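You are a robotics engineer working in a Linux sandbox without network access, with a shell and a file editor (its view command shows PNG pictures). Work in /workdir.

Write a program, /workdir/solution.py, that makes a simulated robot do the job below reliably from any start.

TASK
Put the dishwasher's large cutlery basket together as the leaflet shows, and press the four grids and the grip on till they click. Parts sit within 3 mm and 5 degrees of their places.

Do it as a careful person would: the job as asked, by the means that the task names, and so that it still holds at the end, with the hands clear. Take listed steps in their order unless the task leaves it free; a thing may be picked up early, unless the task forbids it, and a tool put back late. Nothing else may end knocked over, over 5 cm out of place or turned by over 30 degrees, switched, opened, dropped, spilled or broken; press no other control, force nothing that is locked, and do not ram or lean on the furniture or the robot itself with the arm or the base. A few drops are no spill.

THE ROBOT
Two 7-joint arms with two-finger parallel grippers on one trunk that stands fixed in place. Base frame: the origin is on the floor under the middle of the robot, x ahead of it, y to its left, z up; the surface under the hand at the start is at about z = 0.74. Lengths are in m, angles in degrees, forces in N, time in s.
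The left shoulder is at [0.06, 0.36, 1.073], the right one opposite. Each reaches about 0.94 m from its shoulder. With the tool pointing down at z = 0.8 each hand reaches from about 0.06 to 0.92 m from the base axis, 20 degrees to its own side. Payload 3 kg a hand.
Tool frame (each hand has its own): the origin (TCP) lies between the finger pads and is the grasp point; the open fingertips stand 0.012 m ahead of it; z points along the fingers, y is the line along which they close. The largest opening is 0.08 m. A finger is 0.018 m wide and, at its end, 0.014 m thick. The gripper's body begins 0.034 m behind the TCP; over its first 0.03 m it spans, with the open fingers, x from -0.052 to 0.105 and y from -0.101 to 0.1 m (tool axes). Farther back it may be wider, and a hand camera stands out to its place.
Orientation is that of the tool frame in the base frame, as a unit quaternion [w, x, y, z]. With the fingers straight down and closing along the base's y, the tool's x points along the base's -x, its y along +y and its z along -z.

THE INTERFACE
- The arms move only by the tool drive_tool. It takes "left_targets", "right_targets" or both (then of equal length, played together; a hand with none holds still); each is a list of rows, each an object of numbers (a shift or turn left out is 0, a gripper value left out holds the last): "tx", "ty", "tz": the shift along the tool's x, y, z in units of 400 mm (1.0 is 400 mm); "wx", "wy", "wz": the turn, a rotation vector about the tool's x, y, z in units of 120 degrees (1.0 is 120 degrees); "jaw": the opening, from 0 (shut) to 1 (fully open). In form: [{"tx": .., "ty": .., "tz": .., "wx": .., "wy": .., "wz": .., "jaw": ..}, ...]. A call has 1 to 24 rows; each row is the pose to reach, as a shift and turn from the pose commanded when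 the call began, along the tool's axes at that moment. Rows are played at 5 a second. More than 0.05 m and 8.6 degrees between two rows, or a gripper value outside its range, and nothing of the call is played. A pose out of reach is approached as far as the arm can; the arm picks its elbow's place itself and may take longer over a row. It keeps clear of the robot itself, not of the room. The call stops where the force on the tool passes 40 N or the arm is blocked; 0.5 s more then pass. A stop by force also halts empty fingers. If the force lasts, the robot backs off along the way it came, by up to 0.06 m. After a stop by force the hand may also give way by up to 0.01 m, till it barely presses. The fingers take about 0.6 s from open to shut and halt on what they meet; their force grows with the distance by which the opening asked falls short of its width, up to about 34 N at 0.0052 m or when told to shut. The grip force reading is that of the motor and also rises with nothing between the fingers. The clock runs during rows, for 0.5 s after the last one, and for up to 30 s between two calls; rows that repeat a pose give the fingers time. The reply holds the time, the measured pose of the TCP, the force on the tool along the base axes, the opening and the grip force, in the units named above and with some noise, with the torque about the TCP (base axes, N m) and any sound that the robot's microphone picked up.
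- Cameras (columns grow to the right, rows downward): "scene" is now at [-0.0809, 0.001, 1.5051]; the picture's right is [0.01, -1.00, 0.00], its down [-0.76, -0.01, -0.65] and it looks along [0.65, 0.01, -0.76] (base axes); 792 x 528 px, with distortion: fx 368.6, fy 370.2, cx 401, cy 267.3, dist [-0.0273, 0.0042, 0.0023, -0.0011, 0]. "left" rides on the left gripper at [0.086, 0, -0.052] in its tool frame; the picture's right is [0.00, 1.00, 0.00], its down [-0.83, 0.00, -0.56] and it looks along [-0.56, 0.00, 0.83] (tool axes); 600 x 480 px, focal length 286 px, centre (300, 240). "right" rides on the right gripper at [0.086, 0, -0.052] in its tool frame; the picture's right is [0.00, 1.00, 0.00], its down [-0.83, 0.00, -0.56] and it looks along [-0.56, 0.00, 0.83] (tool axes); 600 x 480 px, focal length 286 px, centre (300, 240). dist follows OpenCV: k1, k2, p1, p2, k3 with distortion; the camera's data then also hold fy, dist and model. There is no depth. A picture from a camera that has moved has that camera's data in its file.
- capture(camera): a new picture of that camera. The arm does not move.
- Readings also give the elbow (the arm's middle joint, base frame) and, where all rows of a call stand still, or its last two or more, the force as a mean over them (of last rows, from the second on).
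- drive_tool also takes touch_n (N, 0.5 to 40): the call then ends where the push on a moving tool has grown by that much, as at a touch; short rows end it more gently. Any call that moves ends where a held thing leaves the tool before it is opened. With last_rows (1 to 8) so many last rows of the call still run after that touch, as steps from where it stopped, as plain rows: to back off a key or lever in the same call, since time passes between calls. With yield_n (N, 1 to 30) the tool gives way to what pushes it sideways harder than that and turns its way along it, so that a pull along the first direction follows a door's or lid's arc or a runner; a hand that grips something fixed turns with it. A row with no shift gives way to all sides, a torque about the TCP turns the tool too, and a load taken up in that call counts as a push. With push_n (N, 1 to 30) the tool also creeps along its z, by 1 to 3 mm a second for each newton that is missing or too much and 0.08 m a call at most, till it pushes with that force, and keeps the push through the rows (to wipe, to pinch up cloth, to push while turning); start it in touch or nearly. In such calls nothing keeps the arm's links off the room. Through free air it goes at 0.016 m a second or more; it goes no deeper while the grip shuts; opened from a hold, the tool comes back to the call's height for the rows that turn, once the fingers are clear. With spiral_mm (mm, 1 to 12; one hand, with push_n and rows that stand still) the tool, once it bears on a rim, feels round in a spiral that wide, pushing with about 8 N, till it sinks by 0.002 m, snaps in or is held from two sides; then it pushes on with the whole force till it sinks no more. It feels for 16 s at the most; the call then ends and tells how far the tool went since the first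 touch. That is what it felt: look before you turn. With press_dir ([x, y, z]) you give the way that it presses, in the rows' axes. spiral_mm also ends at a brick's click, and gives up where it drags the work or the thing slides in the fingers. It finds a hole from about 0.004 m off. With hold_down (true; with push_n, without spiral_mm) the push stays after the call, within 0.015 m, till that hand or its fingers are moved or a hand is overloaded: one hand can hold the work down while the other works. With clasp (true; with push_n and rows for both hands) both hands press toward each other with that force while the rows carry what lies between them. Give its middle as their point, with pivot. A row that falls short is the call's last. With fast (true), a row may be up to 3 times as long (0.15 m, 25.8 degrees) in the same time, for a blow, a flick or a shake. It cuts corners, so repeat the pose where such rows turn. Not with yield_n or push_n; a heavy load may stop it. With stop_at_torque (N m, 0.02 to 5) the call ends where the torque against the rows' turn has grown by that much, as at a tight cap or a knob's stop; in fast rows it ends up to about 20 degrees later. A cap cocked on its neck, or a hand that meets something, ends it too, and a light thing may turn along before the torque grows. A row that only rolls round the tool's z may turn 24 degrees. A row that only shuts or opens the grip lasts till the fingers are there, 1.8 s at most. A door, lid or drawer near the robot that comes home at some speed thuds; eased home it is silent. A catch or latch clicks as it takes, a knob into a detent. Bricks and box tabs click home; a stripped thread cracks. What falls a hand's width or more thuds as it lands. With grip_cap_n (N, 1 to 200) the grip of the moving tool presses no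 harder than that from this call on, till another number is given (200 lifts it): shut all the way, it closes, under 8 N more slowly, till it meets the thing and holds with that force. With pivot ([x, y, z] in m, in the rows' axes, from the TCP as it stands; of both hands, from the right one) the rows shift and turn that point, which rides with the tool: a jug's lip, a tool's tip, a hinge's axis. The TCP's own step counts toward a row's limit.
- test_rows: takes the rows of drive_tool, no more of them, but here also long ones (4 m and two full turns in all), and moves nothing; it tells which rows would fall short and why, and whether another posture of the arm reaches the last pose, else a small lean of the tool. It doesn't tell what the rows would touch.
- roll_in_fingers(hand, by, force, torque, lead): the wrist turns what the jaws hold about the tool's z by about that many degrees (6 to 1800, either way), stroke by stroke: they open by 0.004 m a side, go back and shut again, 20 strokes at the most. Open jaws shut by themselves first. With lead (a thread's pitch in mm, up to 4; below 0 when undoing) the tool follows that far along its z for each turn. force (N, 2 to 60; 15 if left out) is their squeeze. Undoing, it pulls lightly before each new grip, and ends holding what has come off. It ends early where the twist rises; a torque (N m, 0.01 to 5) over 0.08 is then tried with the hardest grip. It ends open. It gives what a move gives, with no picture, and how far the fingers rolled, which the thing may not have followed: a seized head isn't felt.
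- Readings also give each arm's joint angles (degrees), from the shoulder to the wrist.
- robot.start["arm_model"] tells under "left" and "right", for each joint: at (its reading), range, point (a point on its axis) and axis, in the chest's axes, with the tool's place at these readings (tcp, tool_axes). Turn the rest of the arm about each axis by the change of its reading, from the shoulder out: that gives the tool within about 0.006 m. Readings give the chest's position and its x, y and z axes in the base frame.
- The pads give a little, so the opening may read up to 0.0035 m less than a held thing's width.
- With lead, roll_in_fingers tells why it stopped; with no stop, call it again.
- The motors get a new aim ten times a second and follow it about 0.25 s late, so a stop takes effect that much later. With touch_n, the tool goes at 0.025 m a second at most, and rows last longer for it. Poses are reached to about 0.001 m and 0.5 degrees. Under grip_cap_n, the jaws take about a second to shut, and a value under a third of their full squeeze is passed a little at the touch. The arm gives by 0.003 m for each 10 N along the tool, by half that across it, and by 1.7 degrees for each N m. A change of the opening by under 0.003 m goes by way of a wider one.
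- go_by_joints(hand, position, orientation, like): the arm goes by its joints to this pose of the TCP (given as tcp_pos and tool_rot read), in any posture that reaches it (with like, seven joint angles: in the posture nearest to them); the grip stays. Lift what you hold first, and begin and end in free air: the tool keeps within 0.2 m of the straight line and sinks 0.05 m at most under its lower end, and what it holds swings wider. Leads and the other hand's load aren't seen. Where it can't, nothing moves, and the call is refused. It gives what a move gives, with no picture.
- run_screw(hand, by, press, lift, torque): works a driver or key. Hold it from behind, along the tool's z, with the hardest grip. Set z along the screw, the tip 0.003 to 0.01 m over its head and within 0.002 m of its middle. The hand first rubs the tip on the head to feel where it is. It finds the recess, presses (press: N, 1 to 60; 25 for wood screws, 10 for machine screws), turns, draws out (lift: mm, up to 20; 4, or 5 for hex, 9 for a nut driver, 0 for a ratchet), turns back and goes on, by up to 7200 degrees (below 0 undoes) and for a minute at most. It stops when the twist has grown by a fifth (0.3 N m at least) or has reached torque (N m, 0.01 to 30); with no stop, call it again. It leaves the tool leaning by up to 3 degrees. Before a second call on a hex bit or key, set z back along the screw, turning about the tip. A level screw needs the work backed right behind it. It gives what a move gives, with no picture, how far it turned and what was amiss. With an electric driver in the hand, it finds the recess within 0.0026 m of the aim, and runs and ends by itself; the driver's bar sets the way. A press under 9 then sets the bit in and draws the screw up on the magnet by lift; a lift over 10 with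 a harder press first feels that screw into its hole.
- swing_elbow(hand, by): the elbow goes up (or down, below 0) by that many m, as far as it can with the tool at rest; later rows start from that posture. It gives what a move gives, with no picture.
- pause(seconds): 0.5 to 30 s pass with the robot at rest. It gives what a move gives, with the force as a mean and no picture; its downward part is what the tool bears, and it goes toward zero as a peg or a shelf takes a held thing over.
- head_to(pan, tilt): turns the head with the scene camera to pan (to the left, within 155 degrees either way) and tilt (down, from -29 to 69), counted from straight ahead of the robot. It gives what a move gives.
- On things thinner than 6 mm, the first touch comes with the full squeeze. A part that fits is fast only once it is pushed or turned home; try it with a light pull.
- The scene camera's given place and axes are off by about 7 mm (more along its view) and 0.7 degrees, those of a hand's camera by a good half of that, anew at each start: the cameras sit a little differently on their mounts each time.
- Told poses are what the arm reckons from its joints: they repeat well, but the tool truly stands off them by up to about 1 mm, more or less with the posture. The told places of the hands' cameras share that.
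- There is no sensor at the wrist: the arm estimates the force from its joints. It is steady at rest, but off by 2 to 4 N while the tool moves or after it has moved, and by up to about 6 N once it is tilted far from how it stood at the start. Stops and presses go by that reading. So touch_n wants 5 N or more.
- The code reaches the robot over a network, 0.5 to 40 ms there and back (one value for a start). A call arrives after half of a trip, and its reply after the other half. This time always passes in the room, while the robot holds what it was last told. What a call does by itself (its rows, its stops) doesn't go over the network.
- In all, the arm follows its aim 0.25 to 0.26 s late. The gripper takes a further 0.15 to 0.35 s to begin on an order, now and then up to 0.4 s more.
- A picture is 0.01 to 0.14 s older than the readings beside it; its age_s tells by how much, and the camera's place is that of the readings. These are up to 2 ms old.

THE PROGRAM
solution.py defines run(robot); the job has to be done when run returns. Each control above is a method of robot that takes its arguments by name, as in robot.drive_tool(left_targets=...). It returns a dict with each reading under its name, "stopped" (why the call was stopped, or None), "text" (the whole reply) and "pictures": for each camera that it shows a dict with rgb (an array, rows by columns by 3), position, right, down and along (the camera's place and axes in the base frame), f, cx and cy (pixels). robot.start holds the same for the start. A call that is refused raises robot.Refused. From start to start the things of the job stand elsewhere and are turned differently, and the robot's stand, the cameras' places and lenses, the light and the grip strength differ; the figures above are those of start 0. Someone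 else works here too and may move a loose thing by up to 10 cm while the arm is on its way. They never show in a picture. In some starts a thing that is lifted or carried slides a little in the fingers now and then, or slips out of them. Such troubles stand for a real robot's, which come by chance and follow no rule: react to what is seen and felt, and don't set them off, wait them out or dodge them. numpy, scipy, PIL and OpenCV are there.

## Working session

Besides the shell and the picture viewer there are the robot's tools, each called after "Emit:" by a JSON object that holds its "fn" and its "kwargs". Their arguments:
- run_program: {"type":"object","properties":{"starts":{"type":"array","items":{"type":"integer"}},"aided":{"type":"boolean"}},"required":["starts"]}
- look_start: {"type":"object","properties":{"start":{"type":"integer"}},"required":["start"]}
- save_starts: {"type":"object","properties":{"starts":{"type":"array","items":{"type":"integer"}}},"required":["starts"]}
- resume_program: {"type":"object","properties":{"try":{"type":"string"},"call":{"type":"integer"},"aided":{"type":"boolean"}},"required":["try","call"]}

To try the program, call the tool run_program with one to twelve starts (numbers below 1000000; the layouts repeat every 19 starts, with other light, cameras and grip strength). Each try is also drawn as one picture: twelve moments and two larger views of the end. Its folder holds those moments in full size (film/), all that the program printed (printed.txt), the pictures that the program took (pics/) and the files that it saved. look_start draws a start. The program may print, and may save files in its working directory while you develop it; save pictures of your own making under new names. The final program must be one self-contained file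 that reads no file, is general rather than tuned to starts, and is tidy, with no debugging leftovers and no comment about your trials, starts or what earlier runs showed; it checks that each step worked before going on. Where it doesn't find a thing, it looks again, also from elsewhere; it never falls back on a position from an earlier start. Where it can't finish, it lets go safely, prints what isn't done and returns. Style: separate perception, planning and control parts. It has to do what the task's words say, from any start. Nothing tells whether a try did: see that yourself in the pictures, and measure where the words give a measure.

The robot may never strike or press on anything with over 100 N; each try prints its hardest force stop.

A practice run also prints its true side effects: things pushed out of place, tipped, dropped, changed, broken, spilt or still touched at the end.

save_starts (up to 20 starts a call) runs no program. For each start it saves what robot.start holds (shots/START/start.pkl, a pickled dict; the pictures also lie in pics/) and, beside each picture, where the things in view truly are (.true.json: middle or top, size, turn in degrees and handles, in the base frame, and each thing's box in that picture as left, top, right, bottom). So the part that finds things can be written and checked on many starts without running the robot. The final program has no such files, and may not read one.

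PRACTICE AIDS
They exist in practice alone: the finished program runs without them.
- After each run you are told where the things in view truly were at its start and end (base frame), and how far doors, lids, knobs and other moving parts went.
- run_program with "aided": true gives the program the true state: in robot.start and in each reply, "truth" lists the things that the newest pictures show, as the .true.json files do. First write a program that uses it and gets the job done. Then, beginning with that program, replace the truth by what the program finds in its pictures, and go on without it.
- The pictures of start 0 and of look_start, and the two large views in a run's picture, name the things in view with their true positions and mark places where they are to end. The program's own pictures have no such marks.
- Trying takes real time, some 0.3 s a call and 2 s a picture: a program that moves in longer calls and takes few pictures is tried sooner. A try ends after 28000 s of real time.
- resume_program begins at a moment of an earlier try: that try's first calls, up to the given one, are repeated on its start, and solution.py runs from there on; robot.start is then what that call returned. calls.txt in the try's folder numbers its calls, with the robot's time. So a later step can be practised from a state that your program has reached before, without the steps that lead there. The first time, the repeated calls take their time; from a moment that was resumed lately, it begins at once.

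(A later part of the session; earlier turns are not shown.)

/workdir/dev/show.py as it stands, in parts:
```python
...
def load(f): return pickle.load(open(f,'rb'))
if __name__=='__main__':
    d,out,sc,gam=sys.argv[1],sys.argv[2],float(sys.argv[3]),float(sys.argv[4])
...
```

View /workdir/pics/a.png

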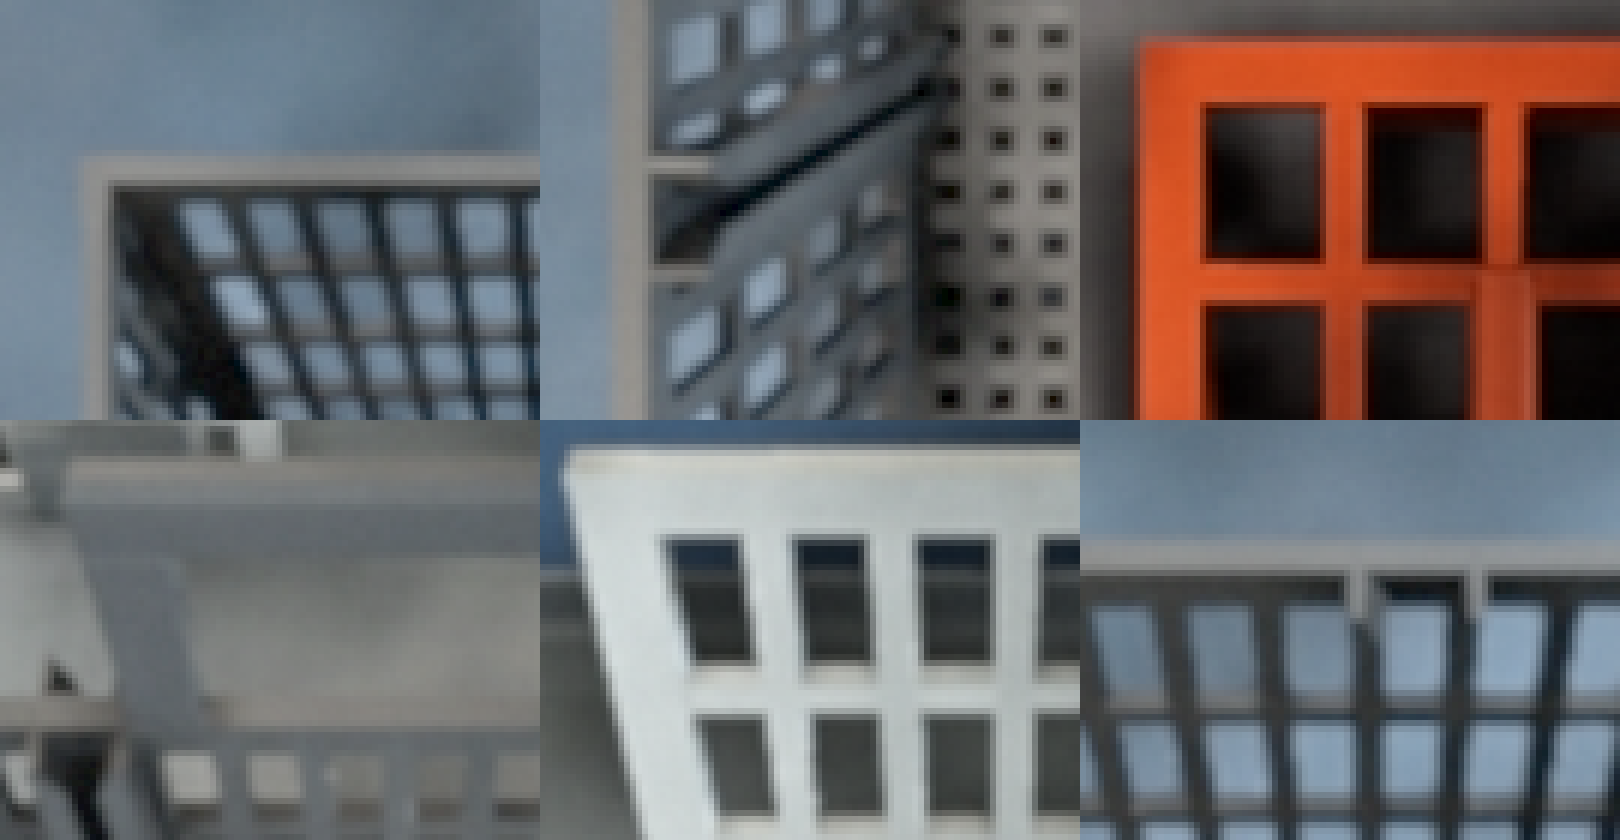

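```bash
cd /workdir/dev; cat > p0_head.py <<'EOF'
import itertools

import cv2
import numpy as np
from scipy.spatial import cKDTree
from scipy.spatial.transform import Rotation

MM = 0.001
DEG = np.pi / 180


# ======================================================================================
# Geometry: poses are 4 x 4 matrices, lengths in m, angles in degrees unless told otherwise
# ======================================================================================

def shift(x=0.0, y=0.0, z=0.0):
    pose = np.eye(4)
    pose[:3, 3] = x, y, z
    return pose


def turn(axis, degrees):
    pose = np.eye(4)
    pose[:3, :3] = Rotation.from_euler(axis, degrees, degrees=True).as_matrix()
    return pose


def inverse(pose):
    return np.linalg.inv(pose)


def apply(pose, points):
    return np.asarray(points) @ pose[:3, :3].T + pose[:3, 3]


def from_vector(vector):
    """The pose for a shift and a rotation vector (radians)."""
    pose = shift(*vector[:3])
    pose[:3, :3] = Rotation.from_rotvec(vector[3:]).as_matrix()
    return pose


def to_vector(pose):
    return np.r_[pose[:3, 3], Rotation.from_matrix(pose[:3, :3]).as_rotvec()]


def apart(a, b):
    """Distance and angle between two poses."""
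    vector = to_vector(inverse(a) @ b)
    return np.linalg.norm(vector[:3]), np.linalg.norm(vector[3:]) / DEG


def raised(pose, height):
    return shift(z=height) @ pose


def yaw_of(pose):
    return np.arctan2(pose[1, 0], pose[0, 0]) / DEG


def lean_of(pose):
    return np.arccos(np.clip(pose[2, 2], -1, 1)) / DEG


def spread(mm, degrees):
    """Standard deviations of a pose, along and about its own axes."""
    return np.r_[np.broadcast_to(mm, 3) * MM, np.broadcast_to(degrees, 3) * DEG]

EOF
cat > p2_vision.py <<'EOF'

# ======================================================================================
# Perception: fitting the models' edges to pictures
# ======================================================================================

class Estimate:
    """A pose that a fit may adjust, held by a prior."""

    def __init__(self, pose, sigma=None):
        self.pose = self.prior = pose
        self.sigma = sigma


class Body(Estimate):
    """A shape at a pose. Without sigma it isn't fitted and only hides what lies behind it."""

    def __init__(self, shape, pose, sigma=None):
        super().__init__(pose, sigma)
        self.shape = shape
        self.support = 0.0      # share of its visible edges that the pictures bear out
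        self.count = 0          # number of edge points borne out
        self.error = None       # standard deviations after the fit


class Picture:
    """A camera picture with its told pose, the camera's mounting error and the arm's own."""

    def __init__(self, data, mount, blinds=()):
        self.rgb = data["rgb"]
        self.focal = np.array([data["f"], data.get("fy", data["f"])])
        self.centre = np.array([data["cx"], data["cy"]]) - 0.5
        self.dist = np.asarray(data.get("dist", np.zeros(5)), float)
        self.told = shift(*data["position"])
        axes = np.c_[data["right"], data["down"], data["along"]]
        self.told[:3, :3] = Rotation.from_matrix(axes).as_matrix()
        self.mount = mount
        self.sway = Estimate(np.eye(4))
        self.blinds = list(blinds)
        self._layers = {}

    @property
    def pose(self):
        return self.told @ self.sway.pose @ self.mount.pose

    def project(self, points):
        """Pixels of points in the base frame, and whether they lie in the picture."""
        local = apply(inverse(self.pose), points)
        depth = np.maximum(local[:, 2:], 1e-4)
        flat = local[:, :2] / depth
        if self.dist.any():
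            k1, k2, p1, p2, _ = self.dist
            x, y = flat.T
            r2 = np.minimum(x * x + y * y, 3.0)
            gain = 1 + k1 * r2 + k2 * r2 * r2
            flat = np.c_[x * gain + 2 * p1 * x * y + p2 * (r2 + 2 * x * x),
                         y * gain + p1 * (r2 + 2 * y * y) + 2 * p2 * x * y]
        pixels = flat * self.focal + self.centre
        limit = np.array(self.rgb.shape[1::-1]) - 5
        return pixels, (local[:, 2] > 0.01) & np.all((pixels > 4) & (pixels < limit), axis=1)

    def layer(self, tone):
        """The picture in channels in which a part of that tone stands out as the brighter."""
        if tone not in self._layers:
            smooth = cv2.GaussianBlur(self.rgb.astype(np.float32), (0, 0), 0.6)
            if tone == "orange":
                layer = smooth[..., :1] - 0.5 * (smooth[..., 1:2] + smooth[..., 2:])
            elif tone == "white":
                layer = smooth[..., :1]
            else:
                layer = smooth
            self._layers[tone] = layer
        return self._layers[tone]


def sample(image, pixels):
    """Values of an image at an array of sub-pixel places."""
    pixels = pixels.astype(np.float32)
    values = cv2.remap(image, pixels[..., 0], pixels[..., 1], cv2.INTER_CUBIC, borderMode=cv2.BORDER_REPLICATE)
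    return values.reshape(pixels.shape[:-1] + (-1,))


def ray_hits(body, eye, points):
    """For the rays from the eye through the points: is the body met before them, and behind them?"""
    back = inverse(body.pose)
    origin = apply(back, eye).astype(np.float32)
    rays = (apply(back, points) - origin).astype(np.float32)
    slopes = 1 / np.where(np.abs(rays) < 1e-9, np.float32(1e-9), rays)

    def spans(boxes, slopes):
        enter, leave = 0, np.inf
        for axis in range(3):
            low = slopes[:, axis, None] * (boxes[:, 0, axis] - origin[axis])
            high = slopes[:, axis, None] * (boxes[:, 1, axis] - origin[axis])
            enter, leave = np.maximum(enter, np.minimum(low, high)), np.minimum(leave, np.maximum(low, high))
        return enter, enter < leave

    before, behind = np.zeros((2, len(points)), bool)
    near = np.flatnonzero(spans(body.shape.bounds[None].astype(np.float32), slopes)[1])
    enter, hit = spans(body.shape.boxes.astype(np.float32), slopes[near])
    before[near] = np.any(hit & (enter < 1), axis=1)
    behind[near] = np.any(hit & (enter >= 1), axis=1)
    return before, behind


class Outline:
    """The edge points of a body that a picture can show."""

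    def __init__(self, picture, body, others):
        self.picture, self.body = picture, body
        shape, eye = body.shape, picture.pose[:3, 3]
        sight = apply(inverse(body.pose), eye) - shape.points
        sight /= np.linalg.norm(sight, axis=1, keepdims=True)
        facing = np.einsum("nkj,nj->nk", shape.faces, sight)
        rim = facing.min(axis=1) <= 0
        pixels, inside = picture.project(apply(body.pose, shape.points))
        lengthwise = np.abs(np.sum(shape.tangents * sight, axis=1)) > 0.97
        index = np.flatnonzero(inside & (facing.max(axis=1) > 0) & ~lengthwise & (rim | shape.creases))
        outward = shape.faces[index].sum(axis=1)
        probes = apply(body.pose, shape.points[index] + 0.1 * MM * outward)
        hidden, backed = ray_hits(body, eye, probes)
        for other in itertools.chain(others, picture.blinds):
            if other is not body:
                before, behind = ray_hits(other, eye, probes)
                hidden |= before
                backed |= behind & (other.shape.tone == shape.tone)
        keep = ~hidden & (shape.creases | ~backed)
        self.index, self.free = index[keep], (rim[index] & ~backed)[keep]
        self.locate()
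        self.keep(self._uncrowded())

    def keep(self, chosen):
        self.index, self.free = self.index[chosen], self.free[chosen]
        self.locate()

    def locate(self):
        """Project the points, with the normals that lead out of the body in the picture."""
        shape, pose = self.body.shape, self.body.pose
        points = shape.points[self.index]
        self.pixels = self.picture.project(apply(pose, points))[0]
        along = self.picture.project(apply(pose, points + MM * shape.tangents[self.index]))[0] - self.pixels
        out = self.picture.project(apply(pose, points + MM * shape.faces[self.index].sum(axis=1)))[0] - self.pixels
        normals = np.c_[along[:, 1], -along[:, 0]] / np.linalg.norm(along, axis=1, keepdims=True)
        self.normals = normals * np.where(np.sum(normals * out, axis=1) < 0, -1, 1)[:, None]

    def _uncrowded(self):
        """Leave out edges that the blur merges with a neighbour; an outer edge wins over a crease."""
        clear = np.ones(len(self.index), bool)
        if self.body.shape.creases and len(clear):
            i, j = cKDTree(self.pixels).query_pairs(6, output_type="ndarray").T
            gap = np.abs(np.sum((self.pixels[j] - self.pixels[i]) * self.normals[i], axis=1))
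            close = (gap > 0.3) & (gap < 2.2) & (np.abs(np.sum(self.normals[i] * self.normals[j], axis=1)) > 0.97)
            clear[i[close & (self.free[j] | ~self.free[i])]] = False
            clear[j[close & (self.free[i] | ~self.free[j])]] = False
        return clear

    def match(self, reach):
        """Look along each normal for the edge. Sets where it was found and how much it counts."""
        self.locate()
        self.found, self.weights = self.pixels, np.zeros(len(self.index))
        if not len(self.index):
            return
        steps = np.arange(-reach - 1.0, reach + 1.01, 0.5)
        places = self.pixels[:, None] + steps[None, :, None] * self.normals[:, None]
        profile = sample(self.picture.layer(self.body.shape.tone), places)
        drop = profile[:, :-2] - profile[:, 2:]
        if drop.shape[2] == 1:
            slope = np.where(self.free[:, None], drop[..., 0], np.abs(drop[..., 0]))
        else:
            slope = np.sqrt(np.mean(drop ** 2, axis=2))
        left, middle, right = slope[:, :-2], slope[:, 1:-1], slope[:, 2:]
        peaks = (middle >= left) & (middle > right) & (middle > 0)
        merit = np.where(peaks, np.sqrt(np.abs(middle)) * np.exp(-0.5 * (steps[2:-2] / (0.6 * reach)) ** 2), 0)
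        rows, best = np.arange(len(merit)), merit.argmax(axis=1)
        left, middle, right = left[rows, best], middle[rows, best], right[rows, best]
        fine = 0.25 * (left - right) / np.minimum(left - 2 * middle + right, -1e-6)
        self.found = self.pixels + (steps[2:-2][best] + np.clip(fine, -0.5, 0.5))[:, None] * self.normals
        self.weights = np.where(merit[rows, best] > 0, np.clip((middle - 1.0) / 5.0, 0, 1), 0)

    def misses(self):
        """Distances in pixels from the projected edges out to the found ones."""
        points = apply(self.body.pose, self.body.shape.points[self.index])
        return np.sum((self.found - self.picture.project(points)[0]) * self.normals, axis=1)

    def slopes(self):
        """How the projected edges move with the body, the camera's mount and the arm's sway."""
        picture, points = self.picture, self.body.shape.points[self.index]
        to_camera = inverse(picture.pose) @ self.body.pose
        local = apply(to_camera, points)
        gain = self.normals * picture.focal / local[:, 2:]
        pull = np.c_[gain, -np.sum(gain * local[:, :2], axis=1) / local[:, 2]]
        on_body, on_arm = pull @ to_camera[:3, :3], pull @ picture.mount.pose[:3, :3].T
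        return [(self.body, np.c_[on_body, np.cross(points, on_body)]),
                (picture.mount, -np.c_[pull, np.cross(local, pull)]),
                (picture.sway, -np.c_[on_arm, np.cross(apply(picture.mount.pose, local), on_arm)])]


EDGE_NOISE = 0.6    # pixels; more than the true scatter, as neighbouring points err alike


def fit(pictures, bodies, reaches=(5, 3, 2, 1.5)):
    """Adjust every estimate that has a sigma until the bodies' edges meet those in the pictures."""
    fitted = [body for body in bodies if body.sigma is not None]
    free = fitted + [picture.sway for picture in pictures] + [picture.mount for picture in pictures]
    slots = {}
    for estimate in free:
        if estimate.sigma is not None and estimate not in slots:
            slots[estimate] = np.arange(6) + 6 * len(slots)
    size = 6 * len(slots) + len(pictures) * len(fitted)
    swell = np.zeros(size - 6 * len(slots))     # blur makes bright things look larger
    for stage, reach in enumerate(reaches):
        if stage in (0, len(reaches) - 2):
            outlines = [Outline(picture, body, bodies) for picture in pictures for body in fitted]
        for outline in outlines:
            outline.match(reach)
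        for _ in range(3):
            normal, push = np.zeros((size, size)), np.zeros(size)
            for number, outline in enumerate(outlines):
                miss = outline.misses() - swell[number] * outline.free
                weights = outline.weights / (1 + (miss / (0.25 * reach)) ** 2) ** 2 / EDGE_NOISE ** 2
                parts = [(slots[owner], slope) for owner, slope in outline.slopes() if owner in slots]
                parts.append(([6 * len(slots) + number], outline.free[:, None]))
                columns, slope = np.concatenate([p[0] for p in parts]), np.hstack([p[1] for p in parts])
                normal[np.ix_(columns, columns)] += slope.T @ (slope * weights[:, None])
                push[columns] += slope.T @ (miss * weights)
            sigma = np.concatenate([estimate.sigma for estimate in slots] + [np.full(len(swell), 0.1)])
            strain = np.concatenate([to_vector(inverse(e.prior) @ e.pose) for e in slots] + [swell])
            normal += np.diag(sigma ** -2.0)
            step = np.linalg.solve(normal, push - strain / sigma ** 2)
            for estimate, columns in slots.items():
                estimate.pose = estimate.pose @ from_vector(step[columns])
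            swell += step[6 * len(slots):]
    errors = np.sqrt(np.diag(np.linalg.inv(normal)))
    for body in fitted:
        own = [outline for outline in outlines if outline.body is body]
        good = np.concatenate([(np.abs(o.misses()) < 0.7) & (o.weights > 0.2) for o in own])
        body.count, body.support = int(good.sum()), good.sum() / max(len(good), 1)
        body.error = errors[slots[body]]
    return outlines

EOF
cat > p1_shapes.py <<'EOF'

# ======================================================================================
# The parts. Sizes in mm; each frame has x along the part and z up
# ======================================================================================

class Shape:
    """A union of boxes, with points sampled along its convex edges."""

    def __init__(self, boxes, tone=None, spacing=4.0, creases=True, plain=()):
        """Boxes are (x0, x1, y0, y1, z0, z1). Plain ones hide things but give no edge points."""
        self.boxes = np.sort(np.reshape(list(boxes) + list(plain), (-1, 3, 2)), axis=2).transpose(0, 2, 1) * MM
        self.bounds = np.array([self.boxes[:, 0].min(axis=0), self.boxes[:, 1].max(axis=0)])
        self.tone, self.creases = tone, creases
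        points, tangents, faces = [np.zeros((0, 3))], [np.zeros((0, 3))], [np.zeros((0, 2, 3))]
        for box, axis, i, j in itertools.product(self.boxes[:len(boxes)], range(3), (0, 1), (0, 1)):
            u, v = (axis + 1) % 3, (axis + 2) % 3
            length = box[1, axis] - box[0, axis]
            count = max(1, round(length / (spacing * MM)))
            line = np.zeros((count, 3))
            line[:, axis] = box[0, axis] + (np.arange(count) + 0.5) * length / count
            line[:, u], line[:, v] = box[i, u], box[j, v]
            first, second, along = np.eye(3)[u] * (2 * i - 1), np.eye(3)[v] * (2 * j - 1), np.eye(3)[axis]
            for a, b, c in itertools.product((-1, 1), (-1, 1), (-6, 6)):
                if (a, b) != (-1, -1):
                    line = line[~self.contains(line + 0.1 * MM * (a * first + b * second + c * along))]
            points.append(line)
            tangents.append(np.tile(along, (len(line), 1)))
            faces.append(np.tile([first, second], (len(line), 1, 1)))
        self.points, self.tangents, self.faces = map(np.concatenate, (points, tangents, faces))

    def contains(self, points, margin=0.0):
        low, high = self.boxes[:, 0] - margin, self.boxes[:, 1] + margin
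        return np.all((points[:, None] > low) & (points[:, None] < high), axis=2).any(axis=1)

EOF
cat > tools.py <<'EOF'
import pickle,glob,sys,os,time
_d=os.path.dirname(os.path.abspath(__file__))
for _f in sorted(glob.glob(_d+'/p[0-9]_*.py')): exec(compile(open(_f).read(),_f,'exec'))
np.set_printoptions(precision=2,suppress=True,linewidth=170)
def load(f): return pickle.load(open(f,'rb'))
def vec(T): return to_vector(T)/spread(1,1)
def overlay(outlines,pic,sc=3,gam=0.6,crop=True,pad=15):
    im=(255*(pic.rgb[...,::-1]/255.)**gam).astype(np.uint8)
    im=cv2.resize(im,None,fx=sc,fy=sc,interpolation=cv2.INTER_CUBIC); allp=[]
    for o in outlines:
        if o.picture is not pic: continue
        o.locate(); m=o.misses() if hasattr(o,'found') else np.zeros(len(o.index)); w=getattr(o,'weights',np.ones(len(m)))
        for p,mm,ww in zip(o.pixels,m,w):
            c=(0,255,0) if abs(mm)<0.7 and ww>0.2 else ((0,0,255) if ww>0.2 else (255,128,0))
            q=((p+0.5)*sc-0.5)*16
            cv2.circle(im,(int(q[0]),int(q[1])),16,c,-1,cv2.LINE_AA,4)
        allp.append(o.pixels)
    if crop and allp and len(np.concatenate(allp)):
        a=np.concatenate(allp); lo=np.maximum((a.min(0)-pad)*sc,0).astype(int); hi=((a.max(0)+pad)*sc).astype(int)
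        im=im[lo[1]:hi[1],lo[0]:hi[0]]
    return np.ascontiguousarray(im[::-1,::-1])
def tile(ims,cols,out=None):
    rows=[]
    for i in range(0,len(ims),cols):
        r=ims[i:i+cols]; h=max(a.shape[0] for a in r)
        rows.append(np.hstack([np.pad(a,((0,h-a.shape[0]),(0,4),(0,0))) for a in r]))
    w=max(a.shape[1] for a in rows)
    m=np.vstack([np.pad(a,((0,4),(0,w-a.shape[1]),(0,0))) for a in rows])
    if out: cv2.imwrite('/workdir/pics/'+out+'.png',m)
    return m
def rect(pic,T,u,v,w,ur,vr,ppm=8,gam=0.6,tick=10):
    """rectify onto the plane: axis u horizontally, v vertically (up), third coordinate w (mm)"""
    U=np.arange(ur[0],ur[1],1/ppm);V=np.arange(vr[1],vr[0],-1/ppm)
    P=np.full((len(V),len(U),3),float(w));P[...,u]=U[None];P[...,v]=V[:,None]
    px=pic.project(apply(T,P.reshape(-1,3)*MM))[0].reshape(len(V),len(U),2)
    raw=sample(pic.rgb.astype(np.float32),px).clip(0,255)
    im=np.ascontiguousarray((255*(raw[...,::-1]/255.)**gam).astype(np.uint8))
    for a in range(int(np.ceil(ur[0])),int(ur[1])+1):
        x=int(round((a-ur[0])*ppm)); cv2.line(im,(x,0),(x,12 if a%5==0 else 5),(0,255,255),1)
        if a%tick==0: cv2.putText(im,str(a),(x-8,24),0,0.4,(0,255,255),1)
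    for a in range(int(np.ceil(vr[0])),int(vr[1])+1):
        y=int(round((vr[1]-a)*ppm)); cv2.line(im,(0,y),(12 if a%5==0 else 5,y),(0,255,255),1)
        if a%tick==0: cv2.putText(im,str(a),(14,y+4),0,0.4,(0,255,255),1)
    return im
def edges_along(pic,T,a,b,avg,n=9,thr=3,tone='grey'):
    """edges met on the segment a..b (mm), averaged over +-avg"""
    a,b,avg=map(lambda q:np.array(q,float),(a,b,avg)); L=np.linalg.norm(b-a); s=np.arange(0,L,0.05)
    P=a+s[None,:,None]*(b-a)/L+np.linspace(-1,1,n)[:,None,None]*avg
    px=pic.project(apply(T,P.reshape(-1,3)*MM))[0].reshape(n,len(s),2)
    from scipy.ndimage import gaussian_filter1d
    from scipy.signal import find_peaks
    pr=sample(pic.layer(tone),px).mean(0); g=gaussian_filter1d(pr,4,axis=0,order=1)*20
    m=np.sqrt((g**2).mean(1)); k=int(np.argmax(abs(b-a)))
    return ' '.join('%.2f%s'%(a[k]+s[i]*(b-a)[k]/L,'+' if g[i].sum()>0 else '-') for i in find_peaks(m,height=thr,prominence=thr/2)[0])
EOF
cat > g1.py <<'EOF'
from tools import *
D='../runs/004_start0/'
def ring(x,y,t,z0,z1): return [(-x,x,y-t,y,z0,z1),(-x,x,-y,t-y,z0,z1),(x-t,x,t-y,y-t,z0,z1),(-x,t-x,t-y,y-t,z0,z1)]
S=Shape(ring(112,64,3,0,92),'grey',3)
k=S.points[:,2]>0.0919; S.points,S.tangents,S.faces=S.points[k],S.tangents[k],S.faces[k]
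mount=Estimate(np.eye(4),spread(4,0.5))
names=['b_top','b_top2','b_end','b_obl','b_side']
pics=[Picture(load(D+n+'.pkl')['pic'],mount) for n in names]
B=Body(S,shift(0.533,0.048,0.74)@turn('z',-33),spread([2,2,1],[.05,.05,1]))
for p in pics: p.sway.sigma=spread(0.4,0.07)
# coarse: search the mount's shift
def score():
    t=0
    for o in outs:
        o.locate(); L=o.picture.layer('grey'); d=sample(L,(o.pixels+o.normals)[None])-sample(L,(o.pixels-o.normals)[None]); t+=np.sqrt(np.sqrt((d**2).mean(2))).sum()
    return t
outs=[Outline(p,B,[B]) for p in pics]
best=max(((setattr(mount,'pose',shift(x*MM,y*MM,z*MM)),score(),x,y,z)[1:] for x in np.arange(-6,7,1) for y in range(-6,7,1) for z in range(-8,9,2)))
print(best); mount.pose=shift(*np.array(best[1:])*MM)
t=time.time();outs=fit(pics,[B],(5,4,3,3,2,1.5));print(time.time()-t)
print(vec(mount.pose),vec(B.pose),B.support,B.count,B.error/spread(1,1))
for p,o in zip(pics,outs): m=o.misses()[o.weights>.2]; print(vec(p.sway.pose),np.median(abs(m)),np.median(o.misses()[o.free]))
tile([overlay(outs,p,1.6) for p in pics],3,'a')
T=B.pose
pickle.dump((mount.pose,T,[p.sway.pose for p in pics]),open('g1.pkl','wb'))
for p in pics[:3]:
    print(edges_along(p,T,(60,-70,92),(60,70,92),(15,0,0),thr=6)); print(edges_along(p,T,(-118,30,92),(-104,30,92),(0,15,0)),edges_along(p,T,(104,30,92),(118,30,92),(0,15,0)))
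    print('ribs',edges_along(p,T,(25,58.5,92),(50,58.5,92),(0,1,0)),'|',edges_along(p,T,(25,-58.5,92),(50,-58.5,92),(0,1,0)),'|',edges_along(p,T,(106.5,-10,92),(106.5,10,92),(1,0,0)))
tile([rect(pics[4],T,0,2,-61,(-115,115),(0,96),6),rect(pics[2],T,1,2,109,(-66,66),(0,96),6)],1,'b')
EOF
python3 g1.py
```

```text
(np.float32(7760.367), np.int64(2), 4, -2)
0.05672168731689453
[ 2.64  3.11 -1.35 -0.36 -0.08  0.15] [533.41  47.86 739.44   0.01   0.   -33.21] 0.8781512605042017 1463 [0.34 0.37 0.59 0.04 0.04 0.16]
[-0.04 -0.12 -0.25  0.04 -0.01 -0.01] 0.14539456869526324 0.02684309703257464
[-0.17  0.13 -0.15 -0.01 -0.03  0.01] 0.17307458191501846 -0.08870301985865915
[ 0.17 -0.27  0.63  0.01  0.02 -0.01] 0.15397338324653756 0.19495735472447326
[ 0.18 -0.24  0.28 -0.02  0.03 -0.01] 0.24324715746867626 0.153843694325636
[-0.11  0.53 -0.52 -0.02 -0.01  0.02] 0.15907687445393134 0.05807090321199662
-63.95- -61.05- -59.20+ -56.85- -54.15+ -51.90- -49.75+ -47.70- -46.05+ -44.10- -32.00+ -27.05+ -24.35- -22.15+ -19.40- -17.20+ -14.45- -12.30+ -10.00- -7.40+ -5.20- -2.95+ -0.20- 2.00+ 4.70- 6.85+ 9.60- 11.80+ 14.55- 16.70+ 19.55- 21.70+ 24.45- 26.65+ 29.35- 31.55+ 34.35- 46.25+ 49.20+ 51.30- 54.20+ 55.90- 57.70+ 61.20+ 64.05-
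-111.75- -108.90- -106.70+ 106.75- 108.90+ 112.40-
ribs 27.35+ 30.35- 31.85+ 33.70- 35.65+ 37.35- 40.70+ 42.60- 47.40- 49.35+ | 26.55+ 30.25- 31.80+ 33.55- 35.55+ 37.80- 40.50+ 42.20- 44.10+ 48.45- | -9.65+ -6.50+ -4.50- -2.45+ -0.45- 1.95- 4.05+ 6.05- 9.65-
-63.90- -60.90- -58.90+ -54.40- -51.85+ -48.35- -46.25+ -43.40- -41.40+ -39.55- -37.80- -28.30+ -23.90+ -21.80- -19.70+ -17.30- -15.30+ -12.80- -10.85+ -8.80- -6.75+ -4.25- -2.20+ 0.05- 2.20+ 4.25- 6.25+ 8.75- 10.70+ 13.15- 14.95+ 17.30- 19.30+ 21.75- 23.85+ 26.15- 28.25+ 30.40- 34.80- 38.85+ 41.50+ 43.30- 45.00+ 47.50- 49.65+ 52.80- 55.25+ 58.85- 60.95+ 64.10-
 105.75+ 107.65- 109.10+ 111.90+ 114.65-
ribs 25.25+ 27.85- 30.55- 31.75+ 33.15- 36.55+ 38.75- 40.75+ 42.15- 43.40+ 44.95- 48.40+ | 27.90- 31.60+ 33.15- 35.75- 38.90+ 40.95+ 42.00- 43.10+ 44.95- 47.95+ | -9.70+ -4.60- -2.40+ 2.65- 4.35+ 5.90+ 9.70-
-64.05- -61.00- -58.35+ -52.70- -51.15- -49.95+ -45.80- -43.40+ -40.30- -38.30+ -36.30- -34.40- -31.70+ -28.00- -25.75+ -23.55- -21.70+ -19.60- -17.65+ -15.55- -13.80+ -11.70- -9.75+ -7.60- -5.85+ -3.60- -1.75+ 0.40- 2.05+ 4.35- 6.10+ 8.25- 10.05+ 12.30- 14.05+ 16.30- 17.95+ 20.25- 22.00+ 24.20- 26.00+ 28.30- 30.05+ 32.15- 38.75+ 40.65- 42.20+ 45.25- 47.20+ 49.70- 51.95- 53.50+ 55.65+ 58.15- 61.05+ 64.00-
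-116.45- -109.40+ -106.20- 105.10- 108.90+ 112.60-
ribs 25.30- 28.10+ 29.90- 31.25- 32.05+ 33.10- 34.40+ 36.45+ 38.20- 41.00+ 42.15- 45.00+ 49.25- | 25.30- 28.05+ 29.15- 31.25- 32.05+ 33.00- 34.60- 36.45+ 38.25- 40.90+ 42.30- 44.90+ 49.55- | -5.90+ -4.35- -2.35+ 4.20+ 5.75-
```

View /workdir/pics/b.png

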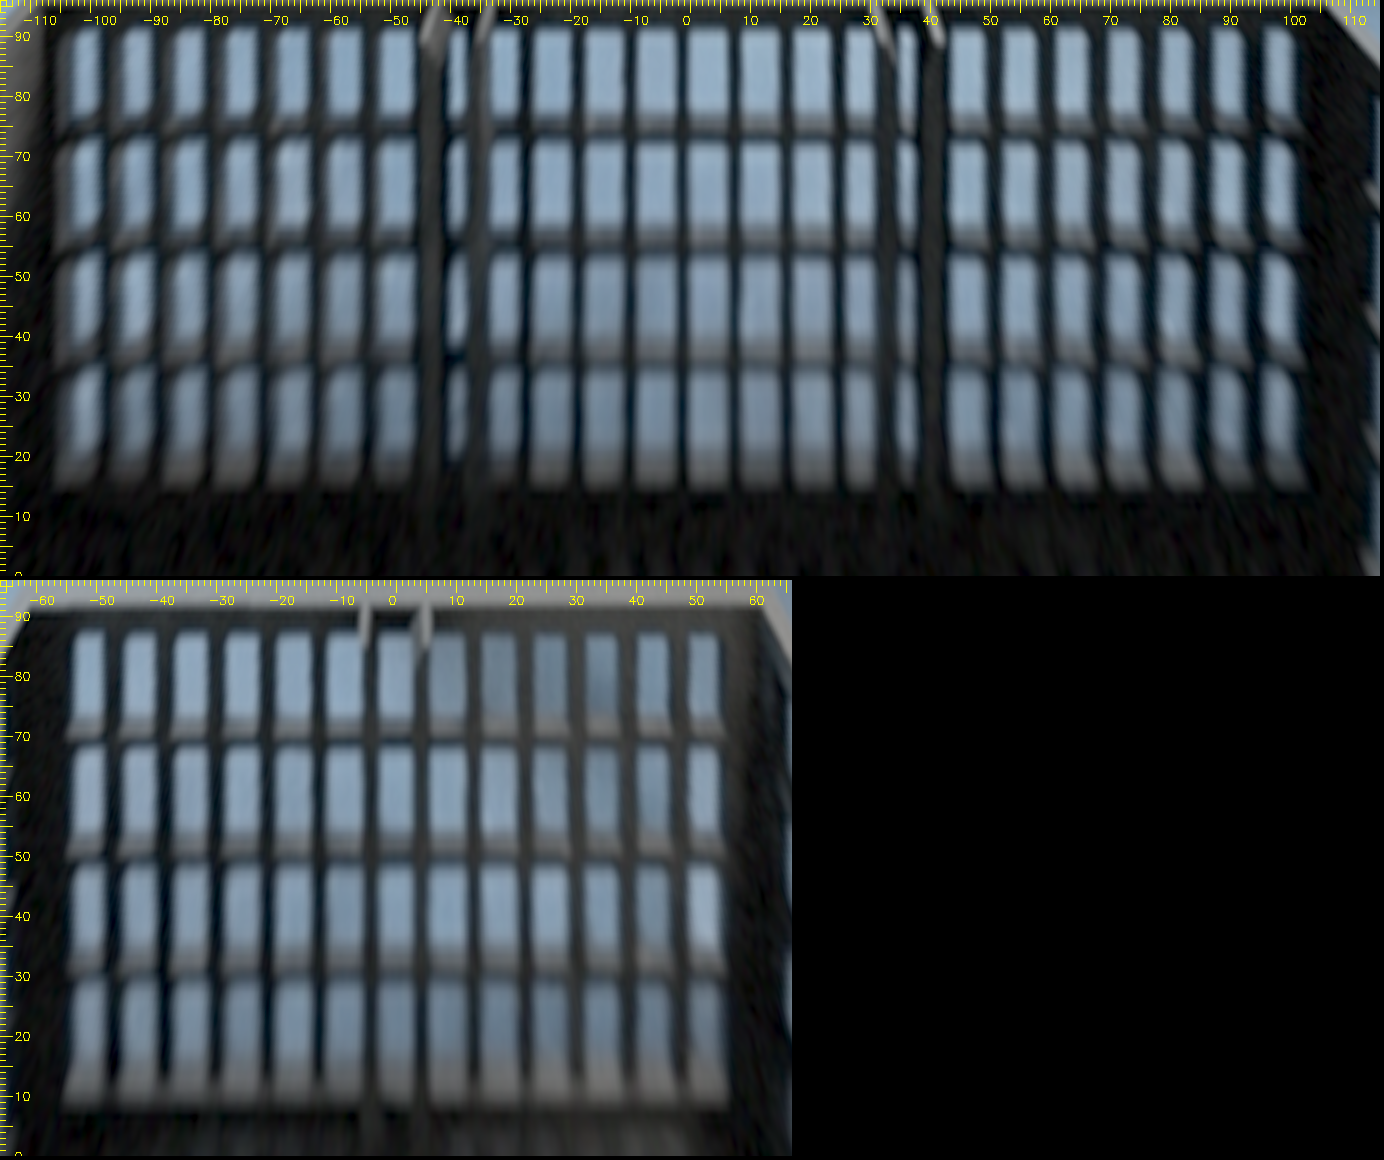

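View /workdir/pics/a.png

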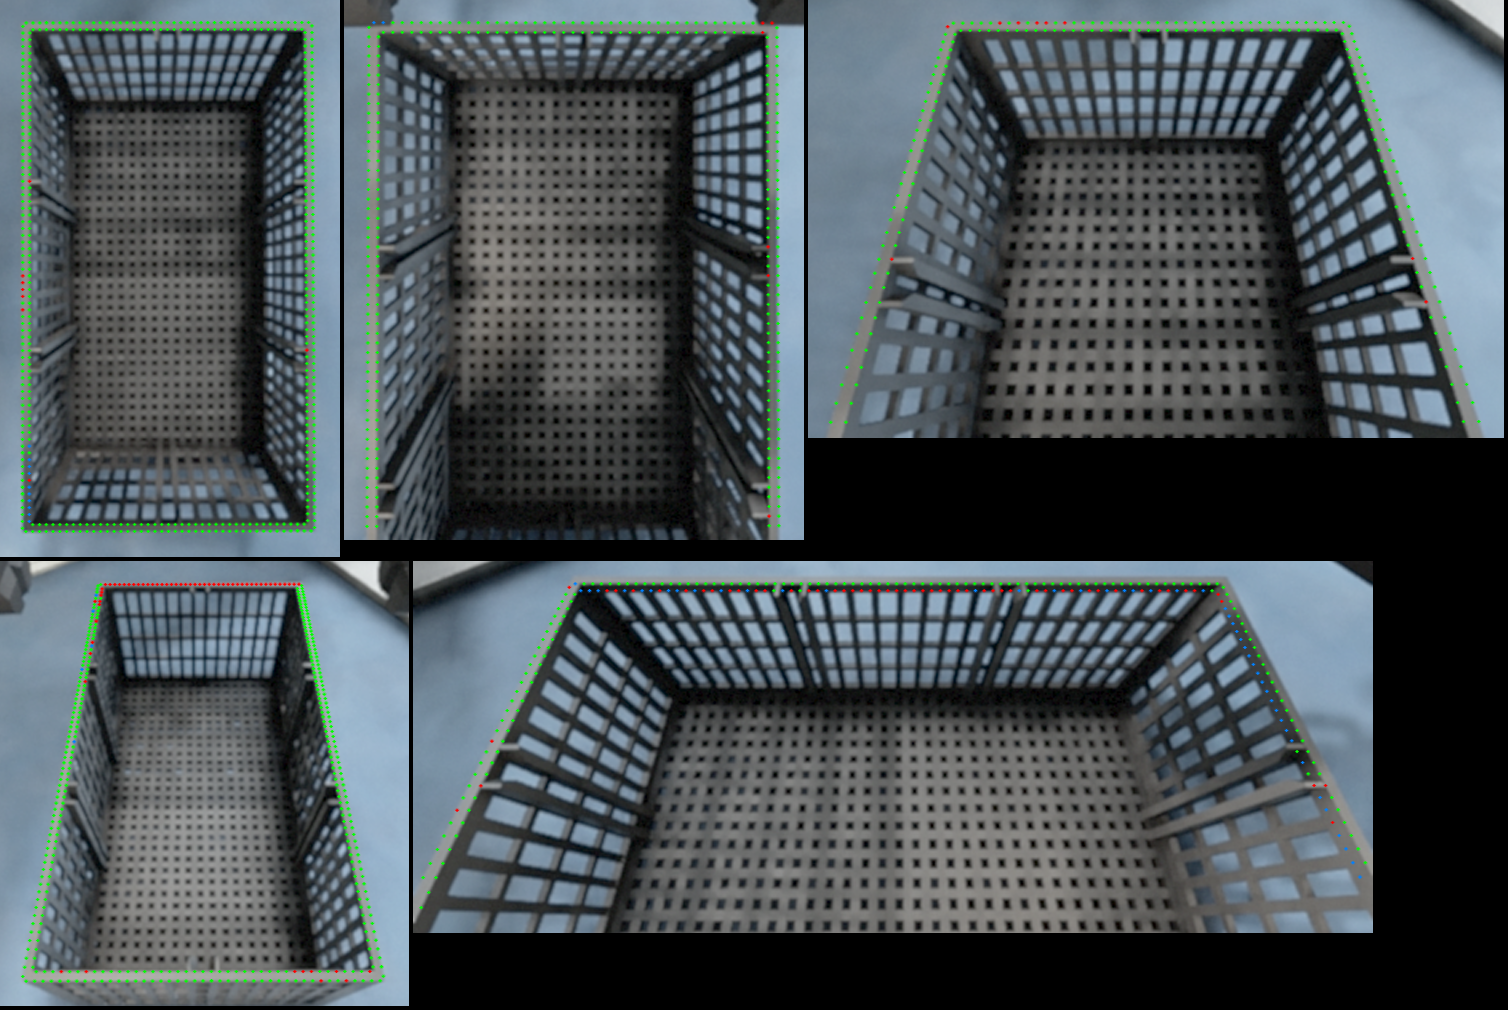

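```bash
cd /workdir/dev; cat > g1.py <<'EOF'
from tools import *
D='../runs/004_start0/'
rng=np.random.default_rng(0)
def ring(x,y,t,z0,z1): return [(-x,x,y-t,y,z0,z1),(-x,x,-y,t-y,z0,z1),(x-t,x,t-y,y-t,z0,z1),(-x,t-x,t-y,y-t,z0,z1)]
def multi(pics,S,T,sig,n=40):
    best=None
    for k in range(n):
        B=Body(S,T,sig); B.pose=T@from_vector(rng.normal(size=6)*sig*0.7)
        fit(pics,[B])
        if best is None or B.support>best.support: best=B
    return best
def joint(pics,S,T,sig):
    Bs=[multi([p],S,T,spread(4,0.7)) for p in pics]; print([round(b.support,2) for b in Bs])
    B=Body(S,T,sig)
    for p,b in zip(pics,Bs):
        p.sway.pose=inverse(p.told)@T@inverse(b.pose)@p.pose@inverse(p.mount.pose); p.sway.sigma=spread(0.4,0.07)
    pics[0].mount.sigma=spread(4,0.5)
    outs=fit(pics,[B],(2,2,2,1.5)); pics[0].mount.sigma=None
    print('mount',vec(pics[0].mount.pose),'body',vec(B.pose),B.support,B.count,B.error/spread(1,1))
    for p,o in zip(pics,outs): m=o.misses()[o.weights>.2]; print(vec(p.sway.pose),np.median(abs(m)).round(2),np.median(o.misses()[o.free]).round(2)); p.sway.sigma=None
    return B,outs
if __name__=='__main__':
    S=Shape(ring(112,64,3,0,92),'grey',3)
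    k=S.points[:,2]>0.0919; S.points,S.tangents,S.faces=S.points[k],S.tangents[k],S.faces[k]
    mount=Estimate(np.eye(4))
    pics=[Picture(load(D+n+'.pkl')['pic'],mount) for n in ['b_top','b_top2','b_end','b_obl','b_side']]
    B,outs=joint(pics,S,shift(0.533,0.048,0.74)@turn('z',-33),spread([2,2,1],[.05,.05,1]))
    T=B.pose
    pickle.dump(mount.pose,open('g1.pkl','wb'))
    p=pics[4]
    print('side x',edges_along(p,T,(-110,-61,79),(110,-61,79),(0,0,3)))
    print('side z',edges_along(p,T,(4.3,-61,0),(4.3,-61,96),(1,0,0),thr=1.5))
    p=pics[2]
    print('end y',edges_along(p,T,(109,-62,79),(109,62,79),(0,0,3)))
    print('end z',edges_along(p,T,(109,17,0),(109,17,96),(0,1,0),thr=1.5))
    for z in (4,):
        p=pics[1]; print('floor',edges_along(p,T,(60,-50,z),(60,50,z),(4,0,0),thr=2)); print(edges_along(p,T,(0,0,z),(100,0,z),(0,4,0),thr=2))
        p=pics[2]; print(edges_along(p,T,(30,0,z),(100,0,z),(0,4,0),thr=2))
    # wall and dividers
    W=shift(0.534,0.379,0.744)@turn('z',-87)
    P={n:Picture(load(D+n+'.pkl')['pic'],mount) for n in ['w_front','w_obl','w_top','w_end','d_obl','d_obl2','d_top','d_side']}
    Dv=shift(0.726,0.334,0.744)@turn('z',-87)
    tile([rect(P['w_front'],W,0,2,-1.5,(-115,115),(-5,135),5),rect(P['d_obl2'],Dv,0,2,-1.5,(-35,35),(-5,95),7,1.0)],2,'a')
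    tile([rect(P['d_obl'],W,0,1,88,(10,115),(-15,15),12),rect(P['w_top'],W,0,1,128,(-50,50),(-12,12),12),rect(pics[1],T,0,1,92,(20,120),(50,68),12)],1,'b')
EOF
python3 g1.py
```

```text
[np.float64(0.97), np.float64(0.84), np.float64(0.83), np.float64(0.91), np.float64(0.98)]
mount [ 2.46 -0.1   1.02 -0.45 -0.18  0.42] body [531.68  48.2  737.27  -0.02  -0.04 -33.49] 0.8948948948948949 1490 [0.34 0.37 0.59 0.04 0.04 0.17]
[-0.14  0.62 -0.42 -0.04 -0.01 -0.02] 0.16 0.03
[-0.57 -1.17 -0.36  0.1  -0.05  0.03] 0.15 -0.0
[ 0.72  0.09  2.29 -0.06  0.05  0.  ] 0.19 0.1
[ 0.15 -0.   -1.08 -0.    0.02 -0.01] 0.2 0.1
[-0.14  0.46 -0.42 -0.01 -0.02  0.  ] 0.11 0.13
side x -109.10- -106.10+ -103.00+ -99.40- -94.50+ -90.45- -85.85+ -81.55- -77.15+ -72.65- -68.40+ -63.65- -59.75+ -54.75- -51.05+ -45.85- -41.10- -39.30+ -37.00- -32.25+ -28.00- -25.05+ -19.00- -16.25+ -10.10- -7.55+ -1.10- 1.15+ 7.65- 10.35+ 16.35- 19.15+ 25.15- 28.05+ 32.40- 37.05+ 39.40- 41.35+ 43.90- 45.90+ 51.25- 54.80+ 60.05- 63.70+ 68.75- 72.70+ 77.50- 81.55+ 86.20- 90.50+ 94.95- 99.50+ 103.35-
side z 10.50+ 12.30+ 14.10+ 15.90+ 17.40+ 29.00- 31.85+ 33.60+ 35.05+ 36.40+ 43.95+ 47.80- 51.55+ 53.05+ 54.30+ 55.40+ 62.80+ 64.15+ 67.40- 70.55+ 71.80+ 72.85+ 73.75+ 84.15+ 86.75- 87.55- 92.10+ 95.55+
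end y -50.90+ -46.45- -42.80+ -38.05- -34.55+ -29.50- -26.25+ -21.10- -18.00+ -12.55- -9.80+ -4.30- -1.30+ 0.45- 4.10- 6.85+ 12.70- 15.45+ 18.75+ 20.85- 24.00+ 29.00- 32.55+ 37.30- 40.90+ 45.60- 49.30+ 53.70- 59.20- 61.15+
end z 6.30- 11.30+ 12.95+ 14.60+ 18.15+ 29.30- 33.55+ 35.20+ 36.60+ 37.90+ 43.55+ 47.55- 48.75- 52.40+ 53.80+ 54.95+ 58.25- 67.50- 68.40- 71.25+ 74.65+ 86.65- 91.70+ 95.60-
floor -47.50+ -43.45- -40.25+ -36.95- -33.70+ -29.75- -19.95+ -15.95- -12.75+ -8.70- -5.45+ -1.40- 1.80+ 5.05- 8.25+ 12.30- 15.50+ 19.55- 22.00+ 26.00- 29.25+ 33.30- 36.55+ 40.50- 43.75+ 47.05-
2.35- 5.60+ 9.60- 12.80+ 16.80- 19.30+ 23.30- 26.50+ 30.50- 33.70+ 37.75- 40.20+ 44.15- 47.40+ 51.50- 54.65+ 58.00- 61.20+ 65.20- 68.40+ 71.75- 75.00+ 78.95- 82.20+ 86.20- 88.60+ 92.70- 96.00+ 99.25-
31.35+ 34.95- 38.05+ 41.80- 45.10+ 49.00- 51.90+ 55.50- 58.95+ 62.65- 65.70+ 69.45- 72.85+ 76.10- 79.50+ 82.90- 86.40+ 89.95- 92.95+ 96.60- 99.60+
```

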